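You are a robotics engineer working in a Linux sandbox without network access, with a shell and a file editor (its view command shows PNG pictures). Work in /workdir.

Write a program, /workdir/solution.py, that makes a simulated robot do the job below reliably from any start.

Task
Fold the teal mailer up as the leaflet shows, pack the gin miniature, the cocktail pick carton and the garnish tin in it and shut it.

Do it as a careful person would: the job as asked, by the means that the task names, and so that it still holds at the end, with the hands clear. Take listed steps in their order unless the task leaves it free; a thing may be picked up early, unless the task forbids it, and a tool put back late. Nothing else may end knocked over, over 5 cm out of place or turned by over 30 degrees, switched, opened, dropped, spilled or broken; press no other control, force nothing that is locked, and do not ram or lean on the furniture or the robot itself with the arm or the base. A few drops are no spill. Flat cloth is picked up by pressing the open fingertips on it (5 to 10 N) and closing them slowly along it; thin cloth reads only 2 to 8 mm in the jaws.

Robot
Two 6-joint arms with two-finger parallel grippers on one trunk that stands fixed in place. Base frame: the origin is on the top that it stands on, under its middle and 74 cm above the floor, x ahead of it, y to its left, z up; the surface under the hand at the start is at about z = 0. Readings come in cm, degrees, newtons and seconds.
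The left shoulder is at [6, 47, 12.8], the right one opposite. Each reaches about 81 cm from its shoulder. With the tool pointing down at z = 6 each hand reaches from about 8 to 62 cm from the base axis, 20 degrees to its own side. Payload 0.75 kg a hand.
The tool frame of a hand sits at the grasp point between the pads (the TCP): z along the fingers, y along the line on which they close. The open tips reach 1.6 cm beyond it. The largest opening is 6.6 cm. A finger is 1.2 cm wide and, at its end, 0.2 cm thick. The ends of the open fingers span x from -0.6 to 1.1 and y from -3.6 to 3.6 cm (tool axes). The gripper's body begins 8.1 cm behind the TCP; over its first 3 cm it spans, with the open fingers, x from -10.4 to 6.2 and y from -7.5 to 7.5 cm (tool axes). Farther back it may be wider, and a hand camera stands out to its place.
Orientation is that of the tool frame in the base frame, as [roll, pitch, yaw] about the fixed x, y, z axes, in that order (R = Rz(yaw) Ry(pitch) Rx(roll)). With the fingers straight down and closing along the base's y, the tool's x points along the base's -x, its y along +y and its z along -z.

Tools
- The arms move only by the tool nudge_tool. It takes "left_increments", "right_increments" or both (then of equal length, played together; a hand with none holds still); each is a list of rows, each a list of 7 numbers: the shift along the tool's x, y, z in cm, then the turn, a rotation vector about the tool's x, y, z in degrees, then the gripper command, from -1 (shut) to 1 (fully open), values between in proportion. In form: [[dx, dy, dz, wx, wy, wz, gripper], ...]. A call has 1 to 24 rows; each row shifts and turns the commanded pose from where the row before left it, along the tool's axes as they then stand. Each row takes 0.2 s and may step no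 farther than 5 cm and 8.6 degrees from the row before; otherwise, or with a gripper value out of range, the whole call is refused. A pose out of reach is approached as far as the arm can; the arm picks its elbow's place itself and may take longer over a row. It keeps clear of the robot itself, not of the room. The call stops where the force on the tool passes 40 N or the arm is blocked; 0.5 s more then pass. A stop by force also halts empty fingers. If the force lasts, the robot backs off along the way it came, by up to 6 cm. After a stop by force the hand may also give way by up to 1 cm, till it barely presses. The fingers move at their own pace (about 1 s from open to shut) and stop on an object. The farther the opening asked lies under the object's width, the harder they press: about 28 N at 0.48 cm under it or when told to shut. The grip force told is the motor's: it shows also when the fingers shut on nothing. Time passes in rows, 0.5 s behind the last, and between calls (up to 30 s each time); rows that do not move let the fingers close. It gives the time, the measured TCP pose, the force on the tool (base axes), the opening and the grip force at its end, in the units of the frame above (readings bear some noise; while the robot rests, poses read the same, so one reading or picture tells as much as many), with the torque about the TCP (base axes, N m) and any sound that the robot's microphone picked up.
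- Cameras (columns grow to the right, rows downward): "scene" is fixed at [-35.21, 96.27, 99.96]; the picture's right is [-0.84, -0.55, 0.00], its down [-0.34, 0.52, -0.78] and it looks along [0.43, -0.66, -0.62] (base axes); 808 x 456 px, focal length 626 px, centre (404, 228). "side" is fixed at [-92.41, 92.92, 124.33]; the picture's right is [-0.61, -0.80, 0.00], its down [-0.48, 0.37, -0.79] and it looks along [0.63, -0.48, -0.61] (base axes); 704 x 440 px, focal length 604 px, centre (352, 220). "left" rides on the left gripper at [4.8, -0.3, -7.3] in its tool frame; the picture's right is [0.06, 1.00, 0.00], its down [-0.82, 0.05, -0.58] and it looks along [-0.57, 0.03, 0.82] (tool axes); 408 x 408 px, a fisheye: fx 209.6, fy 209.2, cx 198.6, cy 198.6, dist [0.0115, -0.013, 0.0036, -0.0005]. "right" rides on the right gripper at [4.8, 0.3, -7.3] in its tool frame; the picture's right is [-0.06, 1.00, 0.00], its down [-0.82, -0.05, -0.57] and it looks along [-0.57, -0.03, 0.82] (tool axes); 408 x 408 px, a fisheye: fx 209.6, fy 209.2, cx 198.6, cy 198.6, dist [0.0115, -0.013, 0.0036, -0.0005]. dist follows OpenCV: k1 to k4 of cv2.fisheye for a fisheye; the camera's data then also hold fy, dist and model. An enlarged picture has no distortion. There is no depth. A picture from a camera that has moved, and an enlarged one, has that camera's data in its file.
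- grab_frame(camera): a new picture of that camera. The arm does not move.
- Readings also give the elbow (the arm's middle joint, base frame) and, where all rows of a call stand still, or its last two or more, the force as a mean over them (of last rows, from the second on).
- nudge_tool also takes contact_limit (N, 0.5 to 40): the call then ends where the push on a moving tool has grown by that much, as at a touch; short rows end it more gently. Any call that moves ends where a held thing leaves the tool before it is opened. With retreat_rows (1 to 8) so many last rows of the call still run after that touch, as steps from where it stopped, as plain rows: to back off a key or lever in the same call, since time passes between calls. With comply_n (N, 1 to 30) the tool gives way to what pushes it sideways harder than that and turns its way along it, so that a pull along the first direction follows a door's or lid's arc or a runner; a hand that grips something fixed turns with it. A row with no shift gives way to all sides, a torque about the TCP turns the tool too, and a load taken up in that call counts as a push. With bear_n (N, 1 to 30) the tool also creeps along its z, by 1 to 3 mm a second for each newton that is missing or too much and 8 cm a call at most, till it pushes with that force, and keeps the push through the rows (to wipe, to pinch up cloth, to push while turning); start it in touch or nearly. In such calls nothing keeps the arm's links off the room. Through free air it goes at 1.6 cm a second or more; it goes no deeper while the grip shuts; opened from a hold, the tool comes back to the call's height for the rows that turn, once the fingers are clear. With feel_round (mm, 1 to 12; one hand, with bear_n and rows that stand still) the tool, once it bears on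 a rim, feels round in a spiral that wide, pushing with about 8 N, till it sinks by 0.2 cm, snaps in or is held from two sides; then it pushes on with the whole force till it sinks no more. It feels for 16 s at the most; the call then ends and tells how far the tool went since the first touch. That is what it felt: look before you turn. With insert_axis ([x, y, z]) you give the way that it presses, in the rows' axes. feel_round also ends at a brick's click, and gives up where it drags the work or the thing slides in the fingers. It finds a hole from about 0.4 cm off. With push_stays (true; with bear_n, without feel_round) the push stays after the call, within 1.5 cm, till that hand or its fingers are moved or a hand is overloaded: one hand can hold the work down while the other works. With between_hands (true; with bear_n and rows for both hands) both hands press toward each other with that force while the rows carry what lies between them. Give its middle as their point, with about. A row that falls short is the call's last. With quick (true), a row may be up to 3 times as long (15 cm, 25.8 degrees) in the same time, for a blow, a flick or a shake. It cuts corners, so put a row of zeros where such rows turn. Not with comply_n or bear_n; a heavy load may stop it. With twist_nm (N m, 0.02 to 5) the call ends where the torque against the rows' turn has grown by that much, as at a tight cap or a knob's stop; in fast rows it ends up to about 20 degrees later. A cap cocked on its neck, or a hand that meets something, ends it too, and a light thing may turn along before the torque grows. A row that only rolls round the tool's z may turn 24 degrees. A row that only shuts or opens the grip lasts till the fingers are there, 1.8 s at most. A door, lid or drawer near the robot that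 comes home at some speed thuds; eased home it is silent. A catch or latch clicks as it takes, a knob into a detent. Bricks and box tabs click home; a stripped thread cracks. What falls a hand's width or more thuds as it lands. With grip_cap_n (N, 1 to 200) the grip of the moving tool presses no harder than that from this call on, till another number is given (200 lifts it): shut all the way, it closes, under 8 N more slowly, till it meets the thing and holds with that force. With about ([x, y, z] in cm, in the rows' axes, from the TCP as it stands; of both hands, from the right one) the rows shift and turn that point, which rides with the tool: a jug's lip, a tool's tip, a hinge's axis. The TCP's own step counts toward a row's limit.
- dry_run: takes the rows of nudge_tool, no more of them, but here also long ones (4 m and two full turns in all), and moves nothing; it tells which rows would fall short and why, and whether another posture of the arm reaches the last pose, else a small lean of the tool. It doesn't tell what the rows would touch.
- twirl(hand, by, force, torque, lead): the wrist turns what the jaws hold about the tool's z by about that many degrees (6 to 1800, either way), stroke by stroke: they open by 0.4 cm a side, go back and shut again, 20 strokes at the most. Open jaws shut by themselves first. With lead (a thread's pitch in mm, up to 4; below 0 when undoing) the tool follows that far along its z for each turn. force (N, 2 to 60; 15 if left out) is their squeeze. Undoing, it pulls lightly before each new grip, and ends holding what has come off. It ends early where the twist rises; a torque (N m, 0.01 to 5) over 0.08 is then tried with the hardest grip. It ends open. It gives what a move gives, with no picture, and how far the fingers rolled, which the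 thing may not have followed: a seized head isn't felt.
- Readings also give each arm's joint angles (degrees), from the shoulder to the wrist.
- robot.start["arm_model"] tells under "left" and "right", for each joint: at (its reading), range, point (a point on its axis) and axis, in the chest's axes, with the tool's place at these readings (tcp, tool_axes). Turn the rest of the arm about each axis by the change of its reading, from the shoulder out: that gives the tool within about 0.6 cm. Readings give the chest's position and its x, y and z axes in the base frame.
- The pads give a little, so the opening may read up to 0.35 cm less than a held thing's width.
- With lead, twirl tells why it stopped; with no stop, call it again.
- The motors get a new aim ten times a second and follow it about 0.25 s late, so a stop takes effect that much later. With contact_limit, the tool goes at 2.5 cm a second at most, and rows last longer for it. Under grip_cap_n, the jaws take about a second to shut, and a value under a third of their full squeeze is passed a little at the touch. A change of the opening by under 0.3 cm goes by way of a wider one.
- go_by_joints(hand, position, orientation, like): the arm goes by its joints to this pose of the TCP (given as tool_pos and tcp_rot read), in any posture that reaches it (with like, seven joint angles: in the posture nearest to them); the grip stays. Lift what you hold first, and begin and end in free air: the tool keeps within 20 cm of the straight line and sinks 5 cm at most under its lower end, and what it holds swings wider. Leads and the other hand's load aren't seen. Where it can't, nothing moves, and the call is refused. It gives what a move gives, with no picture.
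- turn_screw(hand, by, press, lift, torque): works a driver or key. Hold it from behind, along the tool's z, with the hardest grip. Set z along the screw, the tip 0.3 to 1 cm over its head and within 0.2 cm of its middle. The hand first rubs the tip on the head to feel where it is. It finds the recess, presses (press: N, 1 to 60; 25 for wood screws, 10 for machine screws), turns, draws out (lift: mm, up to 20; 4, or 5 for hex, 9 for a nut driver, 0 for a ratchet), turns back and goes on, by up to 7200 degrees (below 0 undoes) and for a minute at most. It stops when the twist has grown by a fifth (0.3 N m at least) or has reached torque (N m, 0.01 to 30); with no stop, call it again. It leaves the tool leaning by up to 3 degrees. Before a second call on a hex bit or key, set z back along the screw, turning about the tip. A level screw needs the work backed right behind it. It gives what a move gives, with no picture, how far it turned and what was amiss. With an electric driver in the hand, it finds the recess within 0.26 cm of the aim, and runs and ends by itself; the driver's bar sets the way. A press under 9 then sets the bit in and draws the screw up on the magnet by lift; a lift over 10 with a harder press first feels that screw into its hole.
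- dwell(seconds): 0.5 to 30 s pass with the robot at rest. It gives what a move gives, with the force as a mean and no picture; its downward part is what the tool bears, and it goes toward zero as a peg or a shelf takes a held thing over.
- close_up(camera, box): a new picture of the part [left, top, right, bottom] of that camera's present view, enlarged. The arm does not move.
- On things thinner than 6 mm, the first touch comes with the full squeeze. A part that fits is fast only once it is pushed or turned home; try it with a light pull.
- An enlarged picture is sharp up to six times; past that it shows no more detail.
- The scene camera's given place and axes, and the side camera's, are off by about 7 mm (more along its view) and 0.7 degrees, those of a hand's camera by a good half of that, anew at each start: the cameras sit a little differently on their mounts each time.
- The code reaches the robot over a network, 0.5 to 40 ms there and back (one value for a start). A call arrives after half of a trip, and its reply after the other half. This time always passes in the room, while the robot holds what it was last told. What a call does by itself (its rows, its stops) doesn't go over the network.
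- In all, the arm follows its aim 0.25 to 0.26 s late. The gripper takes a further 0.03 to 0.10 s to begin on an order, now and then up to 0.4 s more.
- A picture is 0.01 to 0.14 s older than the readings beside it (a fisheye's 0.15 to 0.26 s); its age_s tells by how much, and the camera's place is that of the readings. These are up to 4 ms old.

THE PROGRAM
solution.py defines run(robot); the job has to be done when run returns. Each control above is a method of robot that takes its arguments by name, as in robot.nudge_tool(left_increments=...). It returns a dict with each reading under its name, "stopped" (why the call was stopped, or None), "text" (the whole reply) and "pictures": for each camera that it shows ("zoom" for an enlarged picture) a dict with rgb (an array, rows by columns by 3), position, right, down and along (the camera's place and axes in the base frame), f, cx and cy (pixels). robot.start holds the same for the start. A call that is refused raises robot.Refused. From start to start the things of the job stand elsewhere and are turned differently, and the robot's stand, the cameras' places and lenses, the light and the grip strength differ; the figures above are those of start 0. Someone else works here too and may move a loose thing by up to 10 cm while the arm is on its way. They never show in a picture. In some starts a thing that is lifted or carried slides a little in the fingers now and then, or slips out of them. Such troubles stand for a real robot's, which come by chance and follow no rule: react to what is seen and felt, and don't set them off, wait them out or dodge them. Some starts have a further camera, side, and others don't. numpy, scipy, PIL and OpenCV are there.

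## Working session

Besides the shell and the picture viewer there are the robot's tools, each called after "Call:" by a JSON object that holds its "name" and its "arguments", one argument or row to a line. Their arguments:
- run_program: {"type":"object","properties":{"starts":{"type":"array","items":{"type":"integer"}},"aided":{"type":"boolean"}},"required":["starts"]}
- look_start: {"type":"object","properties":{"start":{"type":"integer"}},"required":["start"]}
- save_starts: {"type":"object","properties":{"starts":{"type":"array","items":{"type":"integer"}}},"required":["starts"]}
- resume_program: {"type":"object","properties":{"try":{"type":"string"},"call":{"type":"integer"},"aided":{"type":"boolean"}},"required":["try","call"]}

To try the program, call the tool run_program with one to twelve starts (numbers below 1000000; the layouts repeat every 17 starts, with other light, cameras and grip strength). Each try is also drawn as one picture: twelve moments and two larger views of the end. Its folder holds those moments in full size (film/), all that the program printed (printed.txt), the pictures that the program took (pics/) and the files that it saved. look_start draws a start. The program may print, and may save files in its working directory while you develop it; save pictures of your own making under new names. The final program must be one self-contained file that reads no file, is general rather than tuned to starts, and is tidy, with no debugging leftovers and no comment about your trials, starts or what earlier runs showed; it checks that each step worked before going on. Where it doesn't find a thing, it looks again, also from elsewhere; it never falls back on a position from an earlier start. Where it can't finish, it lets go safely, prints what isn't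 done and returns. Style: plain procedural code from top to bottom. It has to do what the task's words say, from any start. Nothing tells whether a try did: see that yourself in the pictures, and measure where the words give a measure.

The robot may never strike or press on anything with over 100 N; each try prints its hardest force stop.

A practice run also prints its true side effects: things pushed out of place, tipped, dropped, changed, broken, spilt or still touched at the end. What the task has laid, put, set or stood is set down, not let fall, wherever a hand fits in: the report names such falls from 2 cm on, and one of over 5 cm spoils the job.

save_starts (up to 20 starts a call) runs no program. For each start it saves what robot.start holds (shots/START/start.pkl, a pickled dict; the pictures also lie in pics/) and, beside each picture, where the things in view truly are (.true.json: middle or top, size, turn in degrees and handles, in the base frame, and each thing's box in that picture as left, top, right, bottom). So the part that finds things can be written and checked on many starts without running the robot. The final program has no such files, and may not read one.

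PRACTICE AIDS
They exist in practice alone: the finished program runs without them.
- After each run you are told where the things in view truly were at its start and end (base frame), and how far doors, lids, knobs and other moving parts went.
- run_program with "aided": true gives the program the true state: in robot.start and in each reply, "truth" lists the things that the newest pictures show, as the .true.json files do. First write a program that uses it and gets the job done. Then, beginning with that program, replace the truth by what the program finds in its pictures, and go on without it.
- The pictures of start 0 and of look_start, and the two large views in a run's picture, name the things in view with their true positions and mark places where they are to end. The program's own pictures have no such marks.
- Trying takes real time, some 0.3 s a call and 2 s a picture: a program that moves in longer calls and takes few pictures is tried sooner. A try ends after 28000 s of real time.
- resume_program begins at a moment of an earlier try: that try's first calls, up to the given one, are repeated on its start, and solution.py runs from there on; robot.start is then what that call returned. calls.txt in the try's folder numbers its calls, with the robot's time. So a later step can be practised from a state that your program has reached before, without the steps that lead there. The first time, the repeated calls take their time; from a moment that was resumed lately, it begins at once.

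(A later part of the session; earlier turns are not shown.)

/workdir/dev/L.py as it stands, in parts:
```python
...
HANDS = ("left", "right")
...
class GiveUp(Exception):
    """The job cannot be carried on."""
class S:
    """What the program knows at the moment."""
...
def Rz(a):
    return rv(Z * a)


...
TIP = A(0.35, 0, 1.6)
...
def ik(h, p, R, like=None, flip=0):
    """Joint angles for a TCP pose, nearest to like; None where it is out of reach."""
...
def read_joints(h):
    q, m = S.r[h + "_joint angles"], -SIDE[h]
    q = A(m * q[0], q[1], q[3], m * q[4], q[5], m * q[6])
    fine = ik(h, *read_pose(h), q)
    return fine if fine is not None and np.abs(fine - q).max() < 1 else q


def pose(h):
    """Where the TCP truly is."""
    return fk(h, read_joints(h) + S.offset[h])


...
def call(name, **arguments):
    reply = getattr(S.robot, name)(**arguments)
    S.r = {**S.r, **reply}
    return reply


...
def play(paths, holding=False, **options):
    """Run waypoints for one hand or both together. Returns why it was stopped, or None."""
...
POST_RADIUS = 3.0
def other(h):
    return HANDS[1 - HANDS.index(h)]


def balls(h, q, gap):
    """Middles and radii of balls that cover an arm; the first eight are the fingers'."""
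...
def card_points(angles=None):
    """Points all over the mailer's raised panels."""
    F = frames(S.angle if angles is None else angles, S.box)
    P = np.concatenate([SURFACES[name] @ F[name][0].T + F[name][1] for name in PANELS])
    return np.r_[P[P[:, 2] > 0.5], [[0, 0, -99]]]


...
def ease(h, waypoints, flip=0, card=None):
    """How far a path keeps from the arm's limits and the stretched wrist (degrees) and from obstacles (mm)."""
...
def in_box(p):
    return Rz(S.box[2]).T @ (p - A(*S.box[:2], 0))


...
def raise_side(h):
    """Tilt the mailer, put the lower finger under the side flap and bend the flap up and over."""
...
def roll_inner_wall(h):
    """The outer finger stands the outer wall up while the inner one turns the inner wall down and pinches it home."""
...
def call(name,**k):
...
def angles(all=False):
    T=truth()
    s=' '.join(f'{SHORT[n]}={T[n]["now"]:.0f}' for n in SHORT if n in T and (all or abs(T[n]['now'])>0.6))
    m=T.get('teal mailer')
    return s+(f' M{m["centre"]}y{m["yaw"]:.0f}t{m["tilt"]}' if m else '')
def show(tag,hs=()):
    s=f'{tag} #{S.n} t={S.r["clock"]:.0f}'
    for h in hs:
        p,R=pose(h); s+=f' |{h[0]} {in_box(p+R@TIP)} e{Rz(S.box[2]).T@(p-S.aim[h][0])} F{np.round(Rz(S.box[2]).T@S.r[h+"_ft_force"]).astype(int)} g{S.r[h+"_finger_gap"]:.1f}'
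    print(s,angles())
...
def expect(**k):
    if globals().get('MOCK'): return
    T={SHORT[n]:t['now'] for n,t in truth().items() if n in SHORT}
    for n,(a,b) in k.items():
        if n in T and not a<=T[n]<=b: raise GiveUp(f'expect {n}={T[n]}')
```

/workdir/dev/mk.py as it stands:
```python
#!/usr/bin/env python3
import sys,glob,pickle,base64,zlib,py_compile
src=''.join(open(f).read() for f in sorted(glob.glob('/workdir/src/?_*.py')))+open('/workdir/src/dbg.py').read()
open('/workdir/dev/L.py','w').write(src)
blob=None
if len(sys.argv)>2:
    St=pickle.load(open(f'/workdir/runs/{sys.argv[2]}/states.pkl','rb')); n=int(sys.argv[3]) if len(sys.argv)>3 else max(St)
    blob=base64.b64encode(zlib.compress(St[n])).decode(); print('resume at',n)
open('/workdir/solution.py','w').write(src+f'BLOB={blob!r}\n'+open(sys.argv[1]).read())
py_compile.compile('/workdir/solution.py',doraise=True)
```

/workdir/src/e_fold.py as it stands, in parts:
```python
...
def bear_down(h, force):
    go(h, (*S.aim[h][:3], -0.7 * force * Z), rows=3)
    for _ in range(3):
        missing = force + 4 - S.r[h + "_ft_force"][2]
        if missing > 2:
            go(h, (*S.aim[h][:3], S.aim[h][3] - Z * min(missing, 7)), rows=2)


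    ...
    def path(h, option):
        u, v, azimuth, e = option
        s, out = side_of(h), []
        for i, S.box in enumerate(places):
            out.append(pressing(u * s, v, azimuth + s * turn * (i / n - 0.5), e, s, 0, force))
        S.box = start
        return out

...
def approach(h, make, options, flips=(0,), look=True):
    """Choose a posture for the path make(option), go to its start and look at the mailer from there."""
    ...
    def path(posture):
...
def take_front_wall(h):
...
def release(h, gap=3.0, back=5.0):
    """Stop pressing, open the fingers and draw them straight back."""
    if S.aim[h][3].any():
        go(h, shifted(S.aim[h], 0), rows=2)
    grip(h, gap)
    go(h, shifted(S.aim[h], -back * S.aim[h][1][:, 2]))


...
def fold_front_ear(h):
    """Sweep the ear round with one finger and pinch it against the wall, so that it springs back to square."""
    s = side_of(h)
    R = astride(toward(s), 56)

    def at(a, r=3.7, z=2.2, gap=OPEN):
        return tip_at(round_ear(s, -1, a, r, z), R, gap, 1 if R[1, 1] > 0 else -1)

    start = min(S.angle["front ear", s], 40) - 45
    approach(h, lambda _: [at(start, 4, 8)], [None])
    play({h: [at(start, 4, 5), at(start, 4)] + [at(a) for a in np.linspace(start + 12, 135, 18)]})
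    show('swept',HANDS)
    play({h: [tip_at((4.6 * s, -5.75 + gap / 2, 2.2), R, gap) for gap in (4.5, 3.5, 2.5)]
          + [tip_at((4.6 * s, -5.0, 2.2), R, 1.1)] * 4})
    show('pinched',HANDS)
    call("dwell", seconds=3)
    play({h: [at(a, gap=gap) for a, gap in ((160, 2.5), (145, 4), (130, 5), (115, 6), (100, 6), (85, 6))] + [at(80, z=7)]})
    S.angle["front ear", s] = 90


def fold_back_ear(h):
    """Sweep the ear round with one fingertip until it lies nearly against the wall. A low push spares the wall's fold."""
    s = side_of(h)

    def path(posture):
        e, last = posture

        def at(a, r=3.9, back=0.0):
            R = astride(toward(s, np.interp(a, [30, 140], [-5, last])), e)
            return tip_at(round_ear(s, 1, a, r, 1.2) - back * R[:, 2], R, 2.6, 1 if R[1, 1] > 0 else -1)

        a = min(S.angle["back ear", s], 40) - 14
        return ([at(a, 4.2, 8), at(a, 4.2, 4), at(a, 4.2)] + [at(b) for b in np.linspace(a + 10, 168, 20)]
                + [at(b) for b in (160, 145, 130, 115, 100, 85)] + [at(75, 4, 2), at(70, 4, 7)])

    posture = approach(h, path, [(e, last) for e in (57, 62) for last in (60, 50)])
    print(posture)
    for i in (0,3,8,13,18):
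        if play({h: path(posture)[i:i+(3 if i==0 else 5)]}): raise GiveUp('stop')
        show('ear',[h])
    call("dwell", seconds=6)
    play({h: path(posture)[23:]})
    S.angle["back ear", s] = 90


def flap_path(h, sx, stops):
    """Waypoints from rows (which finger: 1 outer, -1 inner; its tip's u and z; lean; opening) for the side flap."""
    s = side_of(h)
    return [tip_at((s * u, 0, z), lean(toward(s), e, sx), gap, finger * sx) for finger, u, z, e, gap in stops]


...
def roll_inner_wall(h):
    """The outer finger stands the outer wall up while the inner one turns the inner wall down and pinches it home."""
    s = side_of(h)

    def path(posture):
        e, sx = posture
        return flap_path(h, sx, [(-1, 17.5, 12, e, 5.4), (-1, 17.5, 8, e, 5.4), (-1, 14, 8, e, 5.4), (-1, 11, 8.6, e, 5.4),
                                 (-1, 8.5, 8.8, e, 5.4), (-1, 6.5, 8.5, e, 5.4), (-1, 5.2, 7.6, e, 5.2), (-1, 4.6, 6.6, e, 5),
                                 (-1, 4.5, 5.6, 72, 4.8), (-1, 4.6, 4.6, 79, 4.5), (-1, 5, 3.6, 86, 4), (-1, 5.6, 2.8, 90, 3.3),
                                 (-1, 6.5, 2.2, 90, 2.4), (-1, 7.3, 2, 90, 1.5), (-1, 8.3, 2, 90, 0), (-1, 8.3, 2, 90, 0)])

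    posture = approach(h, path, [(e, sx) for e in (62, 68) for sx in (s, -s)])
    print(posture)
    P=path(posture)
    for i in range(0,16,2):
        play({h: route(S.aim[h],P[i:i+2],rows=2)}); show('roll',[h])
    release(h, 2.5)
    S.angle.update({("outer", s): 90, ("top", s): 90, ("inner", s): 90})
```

Call:
{"name": "resume_program", "arguments": {
  "try": "032_start6",
  "call": 131,
  "aided": true
}}

```text
start 6: the program ran to its end; ended at 300 s after 38 calls; force stops 0; side effects: kit box front is still touched; picture: runs/033_start6/film.png
truly, at the start (base frame, cm): teal mailer middle [23.4, 2.9, 0.1], turned 109.0 degrees; gin miniature middle [10.7, -24.0, 1.0], turned 2.0 degrees; teal mailer inside top [23.0, 2.7, 0.2], turned 109.0 degrees; cocktail pick carton middle [4.9, 20.5, 0.9], turned -161.0 degrees; garnish tin middle [26.8, 31.4, 0.9], turned -58.0 degrees; teal mailer left outer wall middle [27.0, -7.8, 0.1], turned to -0.0 degrees (shut 90.0, open 0.0); teal mailer left front ear middle [34.2, -4.7, 0.1], turned to -0.0 degrees (shut 90.0, open 0.0); teal mailer front wall middle [30.9, 5.4, 0.1], turned to 0.0 degrees (shut 90.0, open 0.0); teal mailer left wall top middle [27.9, -10.6, 0.1], turned to 0.0 degrees (shut 90.0, open 0.0); teal mailer left inner wall middle [28.8, -13.4, 0.1], turned to 0.0 degrees (shut 90.0, open 0.0); teal mailer left back ear middle [19.3, -9.8, 0.1], turned to 0.0 degrees (shut 90.0, open 0.0); teal mailer back wall middle [15.7, 0.3, 0.1], turned to -0.0 degrees (shut 90.0, open 0.0); teal mailer right front ear middle [27.4, 15.5, 0.1], turned to -0.0 degrees (shut 90.0, open 0.0); teal mailer right outer wall middle [19.7, 13.6, 0.1], turned to -0.0 degrees (shut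 90.0, open 0.0); teal mailer left lid wing middle [11.2, -11.6, 0.1], turned to 0.0 degrees (shut 90.0, open 0.0); teal mailer lid middle [8.2, -2.3, 0.1], turned to -0.0 degrees (shut 90.0, open 0.0)
truly, at the end (base frame, cm): teal mailer middle [26.9, 1.1, 0.1], turned 90.0 degrees; gin miniature middle [10.7, -24.0, 1.0], turned 2.0 degrees; teal mailer inside top [26.5, 1.1, 0.2], turned 90.0 degrees; cocktail pick carton middle [4.9, 20.5, 0.9], turned -161.0 degrees; garnish tin middle [26.8, 31.4, 0.9], turned -58.0 degrees; teal mailer left front ear middle [30.0, -8.0, 2.6], turned to 72.9 degrees (shut 90.0, open 0.0); teal mailer front wall middle [32.3, 1.0, 2.8], turned to 90.0 degrees (shut 90.0, open 0.0); teal mailer right front ear middle [30.2, 10.3, 2.6], turned to 66.5 degrees (shut 90.0, open 0.0); teal mailer right wall top middle [27.1, 15.3, 0.1], turned to 1.1 degrees (shut 90.0, open 0.0); teal mailer right back ear middle [23.3, 9.0, 3.1], turned to 101.6 degrees (shut 90.0, open 0.0); teal mailer right outer wall middle [27.0, 12.4, 0.1], turned to 0.1 degrees (shut 90.0, open 0.0); teal mailer left outer wall middle [26.8, -10.2, 0.1], turned to 0.1 degrees (shut 90.0, open 0.0); teal mailer right inner wall middle [27.1, 18.2, 0.2], turned to 0.9 degrees (shut 90.0, open 0.0); teal mailer left back ear middle [23.2, -6.8, 3.1], turned to 100.5 degrees (shut 90.0, open 0.0); teal mailer right lid wing middle [15.6, 10.9, 7.9], turned to -4.7 degrees (shut 90.0, open 0.0); teal mailer back wall middle [21.0, 1.1, 2.8], turned to 77.0 degrees (shut 90.0, open 0.0)
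truly, parts that move: teal mailer left outer wall turns from 90 (shut) to 0 (open) degrees: -0 at the start, -0 to 0.4 on the way, 0.1 at the end; teal mailer left front ear turns from 90 (shut) to 0 (open) degrees: -0 at the start, -41.8 to 172 on the way, 72.9 at the end; teal mailer front wall turns from 90 (shut) to 0 (open) degrees: 0 at the start, 0 to 102.7 on the way, 90 at the end; teal mailer left wall top turns from 90 (shut) to 0 (open) degrees: 0 at the start, -0.1 to 0 on the way, -0.1 at the end; teal mailer left inner wall turns from 90 (shut) to 0 (open) degrees: 0 at the start, 0 to 0.1 on the way, 0.1 at the end; teal mailer left back ear turns from 90 (shut) to 0 (open) degrees: 0 at the start, -42.5 to 170.4 on the way, 100.5 at the end; teal mailer back wall turns from 90 (shut) to 0 (open) degrees: -0 at the start, -1.5 to 156.3 on the way, 77 at the end; teal mailer right front ear turns from 90 (shut) to 0 (open) degrees: -0 at the start, -41.7 to 170.5 on the way, 66.5 at the end
  ] F[ 6 -6 -2] g2.6 F=90 B=78 L=-39 lfe=99 lbe=169 lw=1 rfe=-42 rt=1 M[26.7, 1.0, 0.1]y91t0
be #141 t=255 F=91 B=78 lfe=72 lbe=101 lw=1 rfe=-42 rt=1 M[26.6, 1.0, 0.1]y91t0
[25.97  1.09 91.18] {'front': 90, ('front ear', 1): -42, ('front ear', -1): 91, 'back': 87, 'lid': -39, ('back ear', 1): -30, ('back ear', -1): 90}
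swap #152 t=265 |l [ 6.34 -4.99  6.46] e[-0.    0.31 -0.19] F[-5 -6 -2] g3.0 |r [-4.07 -5.32  2.99] e[-0.07  0.03 -0.01] F[-5  5 17] g0.1 F=90 B=78 lfe=73 lbe=101 rfe=-42 rbe=-20 rt=1 ri=1 M[26.6, 0.9, 0.1]y91t0
swept #156 t=272 |l [ 6.05 -5.63  2.31] e[-0.02  0.06  0.12] F[6 5 0] g6.6 |r [-3.98 -5.61  2.98] e[-0.05  0.01 -0.02] F[-2  3 15] g0.1 F=90 B=78 lfe=73 lbe=101 rfe=136 rbe=-20 rt=1 ri=1 M[26.6, 1.0, 0.1]y91t0
pinched #157 t=274 |l [ 4.51 -5.05  2.22] e[-0.09 -0.04  0.02] F[4 5 1] g1.1 |r [-3.96 -5.59  2.98] e[-0.03  0.03 -0.02] F[-2  3 16] g0.1 F=90 B=78 lfe=73 lbe=101 rfe=170 rbe=-20 rt=1 ri=1 M[26.6, 1.0, 0.1]y91t0
fe #159 t=280 F=90 B=78 lfe=73 lbe=101 rfe=98 rbe=-20 rt=1 ri=1 M[26.6, 1.0, 0.1]y91t0
(62, 50)
ear #163 t=284 |l [11.92  6.91  1.28] e[0.29 0.08 0.09] F[10  2  3] g2.6 F=90 B=86 lfe=73 lbe=100 rfe=98 rbe=-20 rt=1 ri=1 rw=-15 M[26.6, 1.0, 0.1]y91t0
ear #164 t=286 |l [12.06  3.56  1.33] e[-0.26  0.1   0.13] F[6 4 0] g2.6 F=90 B=89 lfe=73 lbe=100 rfe=98 rbe=14 rt=1 ri=1 rw=-5 M[26.6, 1.0, 0.1]y92t0
ear #165 t=288 |l [10.05  0.76  1.16] e[ 0.02  0.06 -0.04] F[5 4 1] g2.6 F=90 B=91 lfe=73 lbe=100 rfe=98 rbe=64 rt=1 ri=1 rw=-5 M[26.6, 1.0, 0.1]y91t0
ear #166 t=289 |l [6.44 0.55 1.  ] e[ 0.25 -0.11 -0.2 ] F[13  6  3] g2.5 F=90 B=83 lfe=73 lbe=100 rfe=142 rbe=115 rt=1 ri=1 rw=-5 M[26.9, 1.1, 0.1]y90t0
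ear #167 t=291 |l [3.51 3.12 1.18] e[-0.12 -0.09 -0.02] F[-6 -6 -3] g2.6 F=90 B=78 L=-48 lfe=73 lbe=100 rfe=98 rbe=171 rt=1 rw=-5 M[26.9, 1.1, 0.1]y89t0
be #169 t=300 F=90 B=77 lfe=73 lbe=100 rfe=66 rbe=102 rt=1 ri=1 rw=-5 M[26.9, 1.1, 0.1]y90t0
Traceback (most recent call last):
  File "solution.py", line 1172, in run
    main()
    ~~~~^^
  File "solution.py", line 1190, in main
    fold_front_ear('left'); show('fe'); fold_back_ear('left'); show('be'); expect(rfe=(70,120),rbe=(70,120),B=(70,100))
                                                                           ~~~~~~^^^^^^^^^^^^^^^^^^^^^^^^^^^^^^^^^^^^^^
  File "solution.py", line 1184, in expect
    if n in T and not a<=T[n]<=b: raise GiveUp(f'expect {n}={T[n]}')
                                  ^^^^^^^^^^^^^^^^^^^^^^^^^^^^^^^^^^
<run_path>.GiveUp: expect rfe=66.5
```

```bash
cd /workdir; cat > dev/e21.py <<'E'
def main():
    raise_side('left'); show('raised'); call('grab_frame',camera='scene')
    roll_inner_wall('left'); show('rolled')
    call('grab_frame',camera='scene'); call('grab_frame',camera='left')
E
python3 dev/mk.py dev/e21.py 033_start6 169 && python3 dev/mock.py 6
```

```text
resume at 169
(58, 1)
(62, -1)
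mock ok t= 39 calls 200
```

Call:
{"name": "resume_program", "arguments": {
  "try": "033_start6",
  "call": 169,
  "aided": true
}}

```text
start 6: the program ran to its end; ended at 334 s after 28 calls; force stops 0; side effects: kit box front is still touched; picture: runs/034_start6/film.png
truly, at the start (base frame, cm): teal mailer middle [23.4, 2.9, 0.1], turned 109.0 degrees; gin miniature middle [10.7, -24.0, 1.0], turned 2.0 degrees; teal mailer inside top [23.0, 2.7, 0.2], turned 109.0 degrees; cocktail pick carton middle [4.9, 20.5, 0.9], turned -161.0 degrees; garnish tin middle [26.8, 31.4, 0.9], turned -58.0 degrees; teal mailer left outer wall middle [27.0, -7.8, 0.1], turned to -0.0 degrees (shut 90.0, open 0.0); teal mailer left front ear middle [34.2, -4.7, 0.1], turned to -0.0 degrees (shut 90.0, open 0.0); teal mailer front wall middle [30.9, 5.4, 0.1], turned to 0.0 degrees (shut 90.0, open 0.0); teal mailer left wall top middle [27.9, -10.6, 0.1], turned to 0.0 degrees (shut 90.0, open 0.0); teal mailer left inner wall middle [28.8, -13.4, 0.1], turned to 0.0 degrees (shut 90.0, open 0.0); teal mailer left back ear middle [19.3, -9.8, 0.1], turned to 0.0 degrees (shut 90.0, open 0.0); teal mailer back wall middle [15.7, 0.3, 0.1], turned to -0.0 degrees (shut 90.0, open 0.0); teal mailer right front ear middle [27.4, 15.5, 0.1], turned to -0.0 degrees (shut 90.0, open 0.0); teal mailer right outer wall middle [19.7, 13.6, 0.1], turned to -0.0 degrees (shut 90.0, open 0.0); teal mailer left lid wing middle [11.2, -11.6, 0.1], turned to 0.0 degrees (shut 90.0, open 0.0); teal mailer lid middle [8.2, -2.3, 0.1], turned to -0.0 degrees (shut 90.0, open 0.0)
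truly, at the end (base frame, cm): teal mailer middle [26.9, 1.4, 0.1], turned 89.0 degrees; gin miniature middle [10.7, -24.0, 1.0], turned 2.0 degrees; teal mailer inside top [26.5, 1.4, 0.2], turned 89.0 degrees; cocktail pick carton middle [4.9, 20.5, 0.9], turned -161.0 degrees; garnish tin middle [26.8, 31.4, 0.9], turned -58.0 degrees; teal mailer left front ear middle [29.8, -7.7, 2.6], turned to 72.9 degrees (shut 90.0, open 0.0); teal mailer front wall middle [32.3, 1.3, 2.8], turned to 90.5 degrees (shut 90.0, open 0.0); teal mailer right front ear middle [30.3, 10.6, 2.6], turned to 66.6 degrees (shut 90.0, open 0.0); teal mailer right back ear middle [23.4, 9.4, 3.1], turned to 101.6 degrees (shut 90.0, open 0.0); teal mailer right outer wall middle [27.2, 12.7, 0.1], turned to 0.0 degrees (shut 90.0, open 0.0); teal mailer left outer wall middle [26.7, -9.9, 0.1], turned to 0.9 degrees (shut 90.0, open 0.0); teal mailer left back ear middle [23.1, -6.4, 3.1], turned to 100.4 degrees (shut 90.0, open 0.0); teal mailer right wall top middle [27.3, 15.6, 0.2], turned to 27.0 degrees (shut 90.0, open 0.0); teal mailer right inner wall middle [27.3, 18.2, 1.5], turned to -0.8 degrees (shut 90.0, open 0.0); teal mailer left wall top middle [26.6, -12.8, 0.2], turned to 1.2 degrees (shut 90.0, open 0.0); teal mailer back wall middle [21.0, 1.5, 2.8], turned to 76.8 degrees (shut 90.0, open 0.0)
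truly, parts that move: teal mailer left outer wall turns from 90 (shut) to 0 (open) degrees: -0 at the start, -0 to 6.6 on the way, 0.9 at the end; teal mailer left front ear turns from 90 (shut) to 0 (open) degrees: -0 at the start, -0 to 143.4 on the way, 72.9 at the end; teal mailer front wall turns from 90 (shut) to 0 (open) degrees: 0 at the start, 0 to 91.1 on the way, 90.5 at the end; teal mailer left wall top turns from 90 (shut) to 0 (open) degrees: 0 at the start, 0 to 1.2 on the way, 1.2 at the end; teal mailer left inner wall turns from 90 (shut) to 0 (open) degrees: 0 at the start, 0 to 1.1 on the way, 1.1 at the end; teal mailer left back ear turns from 90 (shut) to 0 (open) degrees: 0 at the start, -20 to 170.4 on the way, 100.4 at the end; teal mailer back wall turns from 90 (shut) to 0 (open) degrees: -0 at the start, -0 to 90.7 on the way, 76.8 at the end; teal mailer right front ear turns from 90 (shut) to 0 (open) degrees: -0 at the start, -41.7 to 170.5 on the way, 66.6 at the end
(58, 1)
under #174 t=307 |l [15.75  0.01  3.22] e[ 0.26  0.01 -0.03] F[4 3 1] g6.6 |r [-4.52 -5.5   3.96] e[-0.   -0.14  0.28] F[ 5 -4 -2] g0.1 F=90 B=77 lfe=73 lbe=100 lo=7 li=1 rfe=67 rbe=102 rt=1 ri=1 M[27.1, 1.2, 1.8]y89t9
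level #177 t=310 |l [13.82  0.08  6.27] e[-0.03  0.07 -0.12] F[ 0 -1 -6] g6.6 |r [-4.04 -5.41  2.96] e[-0.04 -0.06 -0.04] F[ 0 -2 15] g0.1 F=89 B=77 lfe=73 lbe=100 lo=1 rfe=68 rbe=102 ro=9 rt=36 ri=13 rw=-5 M[26.9, 1.4, 0.1]y88t0
up #178 t=312 |l [ 5.8  -0.16 10.84] e[ 0.01 -0.17 -0.2 ] F[6 4 0] g6.6 |r [-4.01 -5.34  2.96] e[-0.02  0.01 -0.04] F[-1  1 16] g0.1 F=90 B=77 L=-48 lfe=73 lbe=100 lo=1 li=1 rfe=68 rbe=102 rw=-5 M[26.9, 1.4, 0.1]y89t0
over #179 t=315 |l [1.82 0.01 7.95] e[-0.04  0.02 -0.04] F[-1 -1  3] g6.6 |r [-4.   -5.34  2.96] e[-0.    0.01 -0.04] F[-1  0 15] g0.1 F=90 B=77 L=-48 lfe=73 lbe=100 lo=1 li=1 rfe=68 rbe=102 rw=-5 M[26.9, 1.4, 0.1]y89t0
raised #181 t=319 F=90 B=77 lfe=73 lbe=100 lo=1 li=1 rfe=68 rbe=102 rt=27 ri=-1 rw=-5 M[26.9, 1.4, 0.1]y89t0
(62, 1)
roll #186 t=322 |l [19.99  0.1   6.69] e[ 0.11  0.11 -0.04] F[ 0 -1  3] g5.4 F=90 B=77 lfe=73 lbe=100 lo=1 li=1 rfe=68 rbe=102 rt=27 ri=-1 M[26.9, 1.4, 0.1]y89t0
roll #187 t=323 |l [13.35 -0.08  7.28] e[-0.04 -0.08 -0.05] F[5 4 2] g5.4 F=90 B=77 lfe=73 lbe=100 lo=1 rfe=68 rbe=102 rt=27 ri=-1 rw=-5 M[26.9, 1.4, 0.1]y89t0
roll #188 t=325 |l [ 9.02 -0.02  7.06] e[ 0.13 -0.02 -0.16] F[6 4 1] g5.4 F=90 B=77 lfe=73 lbe=100 lo=1 rfe=68 rbe=102 rt=27 ri=-1 rw=-5 M[26.9, 1.4, 0.1]y89t0
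roll #189 t=327 |l [ 6.55 -0.02  5.35] e[-0.26 -0.02 -0.07] F[6 5 0] g5.0 F=90 B=77 lfe=73 lbe=100 lo=1 rfe=68 rbe=102 rt=27 ri=-1 rw=-5 M[26.9, 1.4, 0.1]y89t0
roll #190 t=328 |l [ 6.92 -0.03  4.05] e[ 0.1  -0.04 -0.12] F[ 7  4 -1] g4.5 F=90 B=77 lfe=73 lbe=100 lo=1 rfe=68 rbe=102 rt=27 ri=-1 rw=-5 M[26.9, 1.4, 0.1]y89t0
roll #191 t=329 |l [ 7.27 -0.11  2.75] e[ 0.01 -0.11 -0.05] F[7 4 0] g3.3 F=90 B=77 lfe=73 lbe=100 lo=1 rfe=68 rbe=102 rt=27 ri=-1 rw=-5 M[26.9, 1.4, 0.1]y89t0
roll #192 t=331 |l [8.05 0.1  2.02] e[0.   0.1  0.02] F[-8 -4 -2] g1.4 F=90 B=77 lfe=73 lbe=100 lo=1 rfe=68 rbe=102 rt=27 ri=-1 rw=-5 M[26.9, 1.4, 0.1]y89t0
roll #193 t=332 |l [8.26 0.   1.88] e[-0.04  0.   -0.12] F[-8 -4 -1] g0.0 F=90 B=77 lfe=73 lbe=100 lo=1 rfe=68 rbe=102 rt=27 ri=-1 rw=-5 M[26.9, 1.4, 0.1]y89t0
rolled #195 t=334 F=90 B=77 lfe=73 lbe=100 lo=1 rfe=67 rbe=102 rt=27 ri=-1 rw=-5 M[26.9, 1.4, 0.1]y89t0
```

```bash
cd /workdir; head -c 1500 runs/034_start6/printed.txt
```

```text
(58, 1)
under #174 t=307 |l [15.75  0.01  3.22] e[ 0.26  0.01 -0.03] F[4 3 1] g6.6 |r [-4.52 -5.5   3.96] e[-0.   -0.14  0.28] F[ 5 -4 -2] g0.1 F=90 B=77 lfe=73 lbe=100 lo=7 li=1 rfe=67 rbe=102 rt=1 ri=1 M[27.1, 1.2, 1.8]y89t9
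level #177 t=310 |l [13.82  0.08  6.27] e[-0.03  0.07 -0.12] F[ 0 -1 -6] g6.6 |r [-4.04 -5.41  2.96] e[-0.04 -0.06 -0.04] F[ 0 -2 15] g0.1 F=89 B=77 lfe=73 lbe=100 lo=1 rfe=68 rbe=102 ro=9 rt=36 ri=13 rw=-5 M[26.9, 1.4, 0.1]y88t0
up #178 t=312 |l [ 5.8  -0.16 10.84] e[ 0.01 -0.17 -0.2 ] F[6 4 0] g6.6 |r [-4.01 -5.34  2.96] e[-0.02  0.01 -0.04] F[-1  1 16] g0.1 F=90 B=77 L=-48 lfe=73 lbe=100 lo=1 li=1 rfe=68 rbe=102 rw=-5 M[26.9, 1.4, 0.1]y89t0
over #179 t=315 |l [1.82 0.01 7.95] e[-0.04  0.02 -0.04] F[-1 -1  3] g6.6 |r [-4.   -5.34  2.96] e[-0.    0.01 -0.04] F[-1  0 15] g0.1 F=90 B=77 L=-48 lfe=73 lbe=100 lo=1 li=1 rfe=68 rbe=102 rw=-5 M[26.9, 1.4, 0.1]y89t0
raised #181 t=319 F=90 B=77 lfe=73 lbe=100 lo=1 li=1 rfe=68 rbe=102 rt=27 ri=-1 rw=-5 M[26.9, 1.4, 0.1]y89t0
(62, 1)
roll #186 t=322 |l [19.99  0.1   6.69] e[ 0.11  0.11 -0.04] F[ 0 -1  3] g5.4 F=90 B=77 lfe=73 lbe=100 lo=1 li=1 rfe=68 rbe=102 rt=27 ri=-1 M[26.9, 1.4, 0.1]y89t0
roll #187 t=323 |l [13.35 -0.08  7.28] e[-0.04 -0.08 -0.05] F[5 4 2] g5.4 F=90 B=77 lfe=73 lbe=100 lo=1 rfe=68 rbe=102 rt=27 ri=-1 rw=-5 M[26.9, 1.4, 0.1]y89t0
roll #188 t=325 |l [ 9.02 -0.02  7.06] e[ 0.13 -0.02 -0.16] F[6 4 1] g5.4 F=90 B=77 lfe=73 lbe=100 lo=1 rfe=68 rbe=102 rt=27 ri=-1 rw=-5 M[26.9, 1.4, 0.1]y89t0
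roll #
```

```bash
cd /workdir; sed -i 's/def at(a, r=3.7, z=2.2, gap=OPEN)/def at(a, r=3.4, z=2.4, gap=OPEN)/' src/e_fold.py; cat > dev/e21.py <<'E'
def main():
    fold_back_ear('right'); fold_front_ear('right'); show('left ears')
    expect(lbe=(85,120),lfe=(85,120),B=(70,100))
    take_front_wall('right'); bear_down('right',12); release('left'); show('swap',HANDS)
    fold_back_ear('left'); fold_front_ear('left'); show('right ears'); expect(rfe=(85,120),rbe=(85,120),B=(70,100))
    raise_side('left'); show('raised'); call('grab_frame',camera='scene'); expect(ro=(30,70))
    roll_inner_wall('left'); show('rolled')
    call('grab_frame',camera='scene'); call('grab_frame',camera='left')
E
python3 - <<'E'
s=open('/workdir/src/e_fold.py').read()
s=s.replace("""    for i in (0,3,8,13,18):
        if play({h: path(posture)[i:i+(3 if i==0 else 5)]}): raise GiveUp('stop')
        show('ear',[h])
""","""    play({h: path(posture)[:23]})
""").replace("    show('swept',HANDS)\n","").replace("    show('pinched',HANDS)\n","").replace("    print(posture)\n","")
open('/workdir/src/e_fold.py','w').write(s)
E
python3 dev/mk.py dev/e21.py 032_start6 124 && python3 dev/mock.py 6
```

```text
resume at 124
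mock ok t= 107 calls 193
```

Call:
{"name": "resume_program", "arguments": {
  "try": "032_start6",
  "call": 124,
  "aided": true
}}

```text
start 6: the program ran to its end; ended at 331 s after 68 calls; force stops 0; side effects: kit box front is still touched; kit box right inner is still touched; picture: runs/035_start6/film.png
truly, at the start (base frame, cm): teal mailer middle [23.4, 2.9, 0.1], turned 109.0 degrees; gin miniature middle [10.7, -24.0, 1.0], turned 2.0 degrees; teal mailer inside top [23.0, 2.7, 0.2], turned 109.0 degrees; cocktail pick carton middle [4.9, 20.5, 0.9], turned -161.0 degrees; garnish tin middle [26.8, 31.4, 0.9], turned -58.0 degrees; teal mailer left outer wall middle [27.0, -7.8, 0.1], turned to -0.0 degrees (shut 90.0, open 0.0); teal mailer left front ear middle [34.2, -4.7, 0.1], turned to -0.0 degrees (shut 90.0, open 0.0); teal mailer front wall middle [30.9, 5.4, 0.1], turned to 0.0 degrees (shut 90.0, open 0.0); teal mailer left wall top middle [27.9, -10.6, 0.1], turned to 0.0 degrees (shut 90.0, open 0.0); teal mailer left inner wall middle [28.8, -13.4, 0.1], turned to 0.0 degrees (shut 90.0, open 0.0); teal mailer left back ear middle [19.3, -9.8, 0.1], turned to 0.0 degrees (shut 90.0, open 0.0); teal mailer back wall middle [15.7, 0.3, 0.1], turned to -0.0 degrees (shut 90.0, open 0.0); teal mailer right front ear middle [27.4, 15.5, 0.1], turned to -0.0 degrees (shut 90.0, open 0.0); teal mailer right outer wall middle [19.7, 13.6, 0.1], turned to -0.0 degrees (shut 90.0, open 0.0); teal mailer left lid wing middle [11.2, -11.6, 0.1], turned to 0.0 degrees (shut 90.0, open 0.0); teal mailer lid middle [8.2, -2.3, 0.1], turned to -0.0 degrees (shut 90.0, open 0.0)
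truly, at the end (base frame, cm): teal mailer middle [26.5, 0.6, 0.1], turned 89.0 degrees; gin miniature middle [10.7, -24.0, 1.0], turned 2.0 degrees; teal mailer inside top [26.1, 0.6, 0.2], turned 89.0 degrees; cocktail pick carton middle [4.9, 20.5, 0.9], turned -161.0 degrees; garnish tin middle [26.8, 31.4, 0.9], turned -58.0 degrees; teal mailer right inner wall middle [26.7, 9.8, 6.0], turned to 65.1 degrees (shut 90.0, open 0.0); teal mailer right wall top middle [26.7, 12.3, 4.8], turned to 38.0 degrees (shut 90.0, open 0.0); teal mailer left front ear middle [29.5, -7.4, 2.6], turned to 98.7 degrees (shut 90.0, open 0.0); teal mailer front wall middle [31.9, 0.5, 2.8], turned to 90.1 degrees (shut 90.0, open 0.0); teal mailer right outer wall middle [26.7, 10.8, 2.3], turned to 54.8 degrees (shut 90.0, open 0.0); teal mailer right front ear middle [29.7, 8.9, 2.6], turned to 89.5 degrees (shut 90.0, open 0.0); teal mailer right back ear middle [23.2, 9.1, 3.0], turned to 87.7 degrees (shut 90.0, open 0.0); teal mailer left back ear middle [23.0, -7.4, 3.0], turned to 97.8 degrees (shut 90.0, open 0.0); teal mailer left outer wall middle [26.4, -10.7, 0.1], turned to 0.7 degrees (shut 90.0, open 0.0); teal mailer right lid wing middle [16.0, 10.5, 8.4], turned to -5.4 degrees (shut 90.0, open 0.0); teal mailer left wall top middle [26.3, -13.6, 0.2], turned to 1.2 degrees (shut 90.0, open 0.0)
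truly, parts that move: teal mailer left outer wall turns from 90 (shut) to 0 (open) degrees: -0 at the start, -0 to 6.7 on the way, 0.7 at the end; teal mailer left front ear turns from 90 (shut) to 0 (open) degrees: -0 at the start, -42.1 to 172 on the way, 98.7 at the end; teal mailer front wall turns from 90 (shut) to 0 (open) degrees: 0 at the start, 0 to 102.7 on the way, 90.1 at the end; teal mailer left wall top turns from 90 (shut) to 0 (open) degrees: 0 at the start, -0.1 to 1.2 on the way, 1.2 at the end; teal mailer left inner wall turns from 90 (shut) to 0 (open) degrees: 0 at the start, 0 to 1.1 on the way, 1.1 at the end; teal mailer left back ear turns from 90 (shut) to 0 (open) degrees: 0 at the start, -42.5 to 170.5 on the way, 97.8 at the end; teal mailer back wall turns from 90 (shut) to 0 (open) degrees: -0 at the start, -1.5 to 156.3 on the way, 81.1 at the end; teal mailer right front ear turns from 90 (shut) to 0 (open) degrees: -0 at the start, -42.1 to 171.9 on the way, 89.5 at the end
B=79 lfe=99 lbe=98 rfe=100 rbe=101 rt=1 ri=1 M[26.8, 0.8, 0.1]y90t0
under #168 t=304 |l [15.61  0.17  3.45] e[0.11 0.17 0.2 ] F[4 3 2] g6.6 |r [-4.5  -5.48  3.89] e[ 0.01 -0.12  0.21] F[ 6 -5 -3] g0.1 F=91 B=78 lfe=99 lbe=98 lo=7 li=1 rfe=100 rbe=101 rt=1 ri=1 M[27.0, 0.5, 1.8]y90t9
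level #172 t=308 |l [13.72  0.05  6.54] e[-0.12  0.06  0.14] F[-2 -2 -5] g6.6 |r [-4.04 -5.31  2.91] e[-0.04  0.04 -0.09] F[ 8 -7 14] g0.1 F=92 B=78 lfe=99 lbe=98 lo=1 rfe=100 rbe=101 ro=26 rt=8 ri=7 rw=-6 M[26.8, 0.6, 0.2]y89t1
up #173 t=310 |l [ 5.93 -0.23 10.8 ] e[ 0.13 -0.22 -0.24] F[ 6  5 -2] g6.6 |r [-4.02 -5.3   2.91] e[-0.02  0.05 -0.09] F[ 8 -7 14] g0.1 F=91 B=78 lfe=99 lbe=98 lo=1 rfe=100 rbe=101 ro=83 rt=7 ri=6 rw=-6 M[26.8, 0.6, 0.1]y89t0
over #174 t=312 |l [ 1.84 -0.03  7.95] e[-0.02 -0.03 -0.04] F[ 0 -1  5] g6.6 |r [-4.04 -5.29  2.91] e[-0.04  0.06 -0.09] F[ 8 -5 15] g0.1 F=91 B=78 L=-47 lfe=99 lbe=98 lo=1 rfe=100 rbe=101 ro=91 rt=72 ri=13 M[26.8, 0.6, 0.1]y90t0
raised #176 t=316 F=91 B=78 lfe=99 lbe=98 lo=1 li=1 rfe=100 ro=49 rt=38 ri=2 rw=-6 M[26.8, 0.5, 0.1]y89t0
roll #181 t=320 |l [20.04 -0.07  6.68] e[ 0.16 -0.06 -0.05] F[0 0 4] g5.4 F=91 B=78 lfe=99 lbe=98 lo=1 li=1 rfe=100 rbe=94 ro=49 rt=38 ri=2 M[26.8, 0.5, 0.1]y89t0
roll #182 t=321 |l [13.5  -0.13  7.16] e[ 0.11 -0.13 -0.17] F[5 4 1] g5.4 F=91 B=78 lfe=99 lbe=98 lo=1 rfe=100 rbe=94 ro=54 rt=40 ri=2 rw=-6 M[26.8, 0.5, 0.1]y89t0
roll #183 t=322 |l [ 8.82 -0.11  7.11] e[-0.07 -0.11 -0.12] F[5 2 1] g5.4 F=91 B=78 lfe=99 lbe=98 lo=1 rfe=100 rbe=94 ro=82 rt=48 ri=4 rw=-6 M[26.8, 0.5, 0.1]y89t0
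roll #184 t=324 |l [ 6.77 -0.01  5.44] e[-0.04 -0.01  0.02] F[6 3 3] g5.1 F=91 B=78 lfe=99 lbe=98 lo=1 rfe=100 rbe=94 ro=89 rt=69 ri=8 rw=-6 M[26.8, 0.5, 0.1]y89t0
roll #185 t=326 |l [ 6.57 -0.06  4.34] e[-0.23 -0.05  0.17] F[6 3 1] g4.5 F=91 B=79 lfe=99 lbe=98 lo=1 rfe=100 rbe=99 ro=90 rt=55 ri=55 rw=-6 M[26.8, 0.5, 0.1]y89t0
roll #186 t=327 |l [7.14 0.01 2.63] e[-0.11  0.01 -0.17] F[6 3 1] g3.3 F=91 B=80 lfe=99 lbe=98 lo=1 rfe=95 rbe=89 ro=89 rt=64 ri=84 rw=-6 M[26.8, 0.5, 0.1]y89t0
roll #187 t=328 |l [7.91 0.06 2.1 ] e[-0.13  0.06  0.1 ] F[-13  -6  -1] g1.6 F=91 B=80 lfe=99 lbe=98 lo=1 rfe=90 rbe=90 ro=90 rt=63 ri=111 rw=-5 M[26.7, 0.5, 0.1]y89t0
roll #188 t=329 |l [7.95 0.07 2.07] e[-0.33  0.08  0.07] F[-14  -3   0] g0.5 F=91 B=81 lfe=99 lbe=98 lo=1 rfe=90 rbe=90 ro=90 rt=64 ri=116 rw=-5 M[26.6, 0.7, 0.1]y89t0
rolled #190 t=331 F=90 B=81 lfe=99 lbe=98 lo=1 rfe=90 rbe=88 ro=55 rt=38 ri=65 rw=-5 M[26.5, 0.6, 0.1]y89t0
```

```bash
cd /workdir; head -c 1300 runs/035_start6/printed.txt
```

```text
left ears #137 t=254 F=91 B=79 lfe=99 lbe=98 rfe=-42 rbe=-20 rt=1 M[26.6, 1.0, 0.1]y91t0
swap #150 t=265 |l [ 5.66 -5.14  6.6 ] e[-0.21  0.4  -0.05] F[-7 -5 -3] g3.0 |r [-4.1  -5.31  2.94] e[-0.1   0.04 -0.06] F[ 0 -2 19] g0.1 F=90 B=79 lfe=99 lbe=98 rfe=-42 rbe=-20 rt=1 ri=1 M[26.5, 0.9, 0.1]y90t0
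right ears #163 t=297 F=91 B=79 lfe=99 lbe=98 rfe=100 rbe=101 rt=1 ri=1 M[26.8, 0.8, 0.1]y90t0
under #168 t=304 |l [15.61  0.17  3.45] e[0.11 0.17 0.2 ] F[4 3 2] g6.6 |r [-4.5  -5.48  3.89] e[ 0.01 -0.12  0.21] F[ 6 -5 -3] g0.1 F=91 B=78 lfe=99 lbe=98 lo=7 li=1 rfe=100 rbe=101 rt=1 ri=1 M[27.0, 0.5, 1.8]y90t9
level #172 t=308 |l [13.72  0.05  6.54] e[-0.12  0.06  0.14] F[-2 -2 -5] g6.6 |r [-4.04 -5.31  2.91] e[-0.04  0.04 -0.09] F[ 8 -7 14] g0.1 F=92 B=78 lfe=99 lbe=98 lo=1 rfe=100 rbe=101 ro=26 rt=8 ri=7 rw=-6 M[26.8, 0.6, 0.2]y89t1
up #173 t=310 |l [ 5.93 -0.23 10.8 ] e[ 0.13 -0.22 -0.24] F[ 6  5 -2] g6.6 |r [-4.02 -5.3   2.91] e[-0.02  0.05 -0.09] F[ 8 -7 14] g0.1 F=91 B=78 lfe=99 lbe=98 lo=1 rfe=100 rbe=101 ro=83 rt=7 ri=6 rw=-6 M[26.8, 0.6, 0.1]y89t0
over #174 t=312 |l [ 1.84 -0.03  7.95] e[-0.02 -0.03 -0.04] F[ 0 -1  5] g6.6 |r [-4.04 -5.29  2.91] e[-0.04  0.06 -0.09] F[ 8 -5 15] g0.1 F=91 B=78 L=-47 lfe=99 lbe=98 lo=1 rfe=100 rbe=101 ro=91 rt=72 ri=13 M[26.8, 0.6, 0.1]y90t0
rais
```

```bash
cd /workdir; python3 - <<'E'
s=open('/workdir/src/e_fold.py').read()
a=s.index("        return flap_path(h, sx, [(-1, 17.5, 12"); b=s.index("    posture = approach(h, path, [(e, sx) for e in (62, 68)")
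s=s[:a]+'''        return flap_path(h, sx, [(-1, 15.5, 12, e, 3.4), (-1, 15.5, 7.5, e, 3.4), (-1, 12, 7.5, e, 3.4), (-1, 9.5, 7.8, e, 3.4),
                                 (-1, 7.6, 7.6, e, 3.4), (-1, 6.4, 6.8, e, 3.2), (-1, 6.2, 5.8, 70, 3.0), (-1, 6.2, 5.1, 78, 2.8),
                                 (-1, 6.3, 4.3, 85, 2.5), (-1, 6.6, 3.4, 90, 2.2), (-1, 7, 2.6, 90, 1.7), (-1, 7.4, 1.9, 90, 1.3),
                                 (-1, 7.7, 1.4, 90, 0.9), (-1, 8.0, 0.9, 90, 0.6), (-1, 8.3, 0.7, 90, 0), (-1, 8.3, 0.7, 90, 0)])

'''+s[b:]
s=s.replace("show('roll',[h])","print(np.round(in_box(pose(h)[0]+pose(h)[1]@TIP),1),np.round(Rz(S.box[2]).T@S.r[h+'_ft_force']),S.r[h+'_finger_gap'],angles().split('rfe')[1].split('rw')[0].split('M')[0])")
open('/workdir/src/e_fold.py','w').write(s)
E
cat > dev/e22.py <<'E'
def main():
    roll_inner_wall('left'); show('rolled')
    call('grab_frame',camera='scene'); call('grab_frame',camera='left')
E
python3 dev/mk.py dev/e22.py 035_start6 177 
```

```text
resume at 177
```

Call:
{"name": "resume_program", "arguments": {
  "try": "035_start6",
  "call": 177,
  "aided": true
}}

```text
start 6: the program ran to its end; ended at 316 s after 0 calls; force stops 0; side effects: kit box front is still touched; picture: runs/036_start6/film.png
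truly, at the start (base frame, cm): teal mailer middle [23.4, 2.9, 0.1], turned 109.0 degrees; gin miniature middle [10.7, -24.0, 1.0], turned 2.0 degrees; teal mailer inside top [23.0, 2.7, 0.2], turned 109.0 degrees; cocktail pick carton middle [4.9, 20.5, 0.9], turned -161.0 degrees; garnish tin middle [26.8, 31.4, 0.9], turned -58.0 degrees; teal mailer left outer wall middle [27.0, -7.8, 0.1], turned to -0.0 degrees (shut 90.0, open 0.0); teal mailer left front ear middle [34.2, -4.7, 0.1], turned to -0.0 degrees (shut 90.0, open 0.0); teal mailer front wall middle [30.9, 5.4, 0.1], turned to 0.0 degrees (shut 90.0, open 0.0); teal mailer left wall top middle [27.9, -10.6, 0.1], turned to 0.0 degrees (shut 90.0, open 0.0); teal mailer left inner wall middle [28.8, -13.4, 0.1], turned to 0.0 degrees (shut 90.0, open 0.0); teal mailer left back ear middle [19.3, -9.8, 0.1], turned to 0.0 degrees (shut 90.0, open 0.0); teal mailer back wall middle [15.7, 0.3, 0.1], turned to -0.0 degrees (shut 90.0, open 0.0); teal mailer right front ear middle [27.4, 15.5, 0.1], turned to -0.0 degrees (shut 90.0, open 0.0); teal mailer right outer wall middle [19.7, 13.6, 0.1], turned to -0.0 degrees (shut 90.0, open 0.0); teal mailer left lid wing middle [11.2, -11.6, 0.1], turned to 0.0 degrees (shut 90.0, open 0.0); teal mailer lid middle [8.2, -2.3, 0.1], turned to -0.0 degrees (shut 90.0, open 0.0)
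truly, at the end (base frame, cm): teal mailer middle [26.8, 0.5, 0.1], turned 89.0 degrees; gin miniature middle [10.7, -24.0, 1.0], turned 2.0 degrees; teal mailer inside top [26.4, 0.5, 0.2], turned 89.0 degrees; cocktail pick carton middle [4.9, 20.5, 0.9], turned -161.0 degrees; garnish tin middle [26.8, 31.4, 0.9], turned -58.0 degrees; teal mailer left front ear middle [29.7, -7.5, 2.6], turned to 98.7 degrees (shut 90.0, open 0.0); teal mailer front wall middle [32.1, 0.5, 2.8], turned to 91.1 degrees (shut 90.0, open 0.0); teal mailer right inner wall middle [26.9, 12.7, 7.3], turned to 2.2 degrees (shut 90.0, open 0.0); teal mailer left back ear middle [23.1, -7.5, 3.1], turned to 97.8 degrees (shut 90.0, open 0.0); teal mailer left outer wall middle [26.7, -10.8, 0.2], turned to 0.8 degrees (shut 90.0, open 0.0); teal mailer right wall top middle [26.9, 12.7, 4.4], turned to 38.1 degrees (shut 90.0, open 0.0); teal mailer back wall middle [20.9, 0.6, 2.8], turned to 78.5 degrees (shut 90.0, open 0.0); teal mailer right front ear middle [29.9, 8.5, 2.6], turned to 99.5 degrees (shut 90.0, open 0.0); teal mailer left inner wall middle [26.6, -16.6, 0.3], turned to 1.1 degrees (shut 90.0, open 0.0); teal mailer right outer wall middle [26.9, 10.9, 2.2], turned to 48.8 degrees (shut 90.0, open 0.0); teal mailer right lid wing middle [15.8, 10.4, 8.1], turned to -5.5 degrees (shut 90.0, open 0.0)
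truly, parts that move: teal mailer left outer wall turns from 90 (shut) to 0 (open) degrees: -0 at the start, -0 to 6.7 on the way, 0.8 at the end; teal mailer left front ear turns from 90 (shut) to 0 (open) degrees: -0 at the start, -42.1 to 172 on the way, 98.7 at the end; teal mailer front wall turns from 90 (shut) to 0 (open) degrees: 0 at the start, 0 to 91.6 on the way, 91.1 at the end; teal mailer left wall top turns from 90 (shut) to 0 (open) degrees: 0 at the start, -0.1 to 1.5 on the way, 1.2 at the end; teal mailer left inner wall turns from 90 (shut) to 0 (open) degrees: 0 at the start, 0 to 1.1 on the way, 1.1 at the end; teal mailer left back ear turns from 90 (shut) to 0 (open) degrees: 0 at the start, -20 to 170.5 on the way, 97.8 at the end; teal mailer back wall turns from 90 (shut) to 0 (open) degrees: -0 at the start, -0 to 85.9 on the way, 78.5 at the end; teal mailer right front ear turns from 90 (shut) to 0 (open) degrees: -0 at the start, -42.1 to 171.9 on the way, 99.5 at the end
Traceback (most recent call last):
  File "solution.py", line 1165, in run
    main()
    ~~~~^^
  File "solution.py", line 1180, in main
    roll_inner_wall('left'); show('rolled')
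    ~~~~~~~~~~~~~~~^^^^^^^^
  File "solution.py", line 1108, in roll_inner_wall
    posture = approach(h, path, [(e, sx) for e in (62, 68) for sx in (s, -s)])
  File "solution.py", line 899, in approach
    option, flip = choose(h, lambda o: some(make(o)), options, flips)
                   ~~~~~~^^^^^^^^^^^^^^^^^^^^^^^^^^^^^^^^^^^^^^^^^^^^
  File "solution.py", line 640, in choose
    raise GiveUp("the %s arm finds no posture for the next move" % h)
<run_path>.GiveUp: the left arm finds no posture for the next move
```

```bash
cd /workdir; cat >> src/dbg.py <<'E'
_choose=choose
def parts(h,q,gap,card):
    P,r=balls(h,q,gap); Q,s=balls(other(h),read_joints(other(h))+S.offset[other(h)],S.aim[other(h)][2])
    D=cdist(P,Q)-r[:,None]-s; C=cdist(P[8:],card).min(1)-r[8:]
    return f'post {(np.linalg.norm(P[:,:2],axis=1)-r).min()-POST_RADIUS-1:.1f} arm {D.min()-1:.1f}{tuple(map(int,np.unravel_index(D.argmin(),D.shape)))} table {(P[8:,2]-r[8:]).min():.1f} card {C.min():.1f}({C.argmin()+8})'
def choose(h,make,options,flips=(0,),enough=15,card=None):
    try: return _choose(h,make,options,flips,enough,card)
    except GiveUp:
        cp=card_points() if card is None else card
        for o in options[:4]:
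            for f in flips:
                ws=make(o); i=int(np.argmin([ease(h,[w],f,cp) for w in ws])); q=ik(h,*ws[i][:2],flip=f)
                print('why',o,f,i,None if q is None else (q.round().tolist(),parts(h,q,ws[i][2],cp)))
        raise
E
python3 dev/mk.py dev/e22.py 035_start6 177; python3 dev/mock.py 6 | head -8
```

```text
resume at 177
why (62, 1) 0 4 ([-61.0, 24.0, 98.0, -0.0, 59.0, -62.0], 'post 18.0 arm 2.6(9, 13) table 8.3 card -0.2(8)')
why (62, -1) 0 4 ([-62.0, 23.0, 99.0, -0.0, 58.0, 117.0], 'post 12.9 arm 3.0(8, 13) table 8.3 card -0.3(9)')
why (68, 1) 0 4 ([-61.0, 24.0, 98.0, -0.0, 59.0, -62.0], 'post 18.0 arm 2.6(9, 13) table 8.3 card -0.2(8)')
why (68, -1) 0 4 ([-62.0, 23.0, 99.0, -0.0, 58.0, 117.0], 'post 12.9 arm 3.0(8, 13) table 8.3 card -0.3(9)')
ecent call last):
  File "/workdir/solution.py", line 1165, in run
    main()
    ~~~~^^
```

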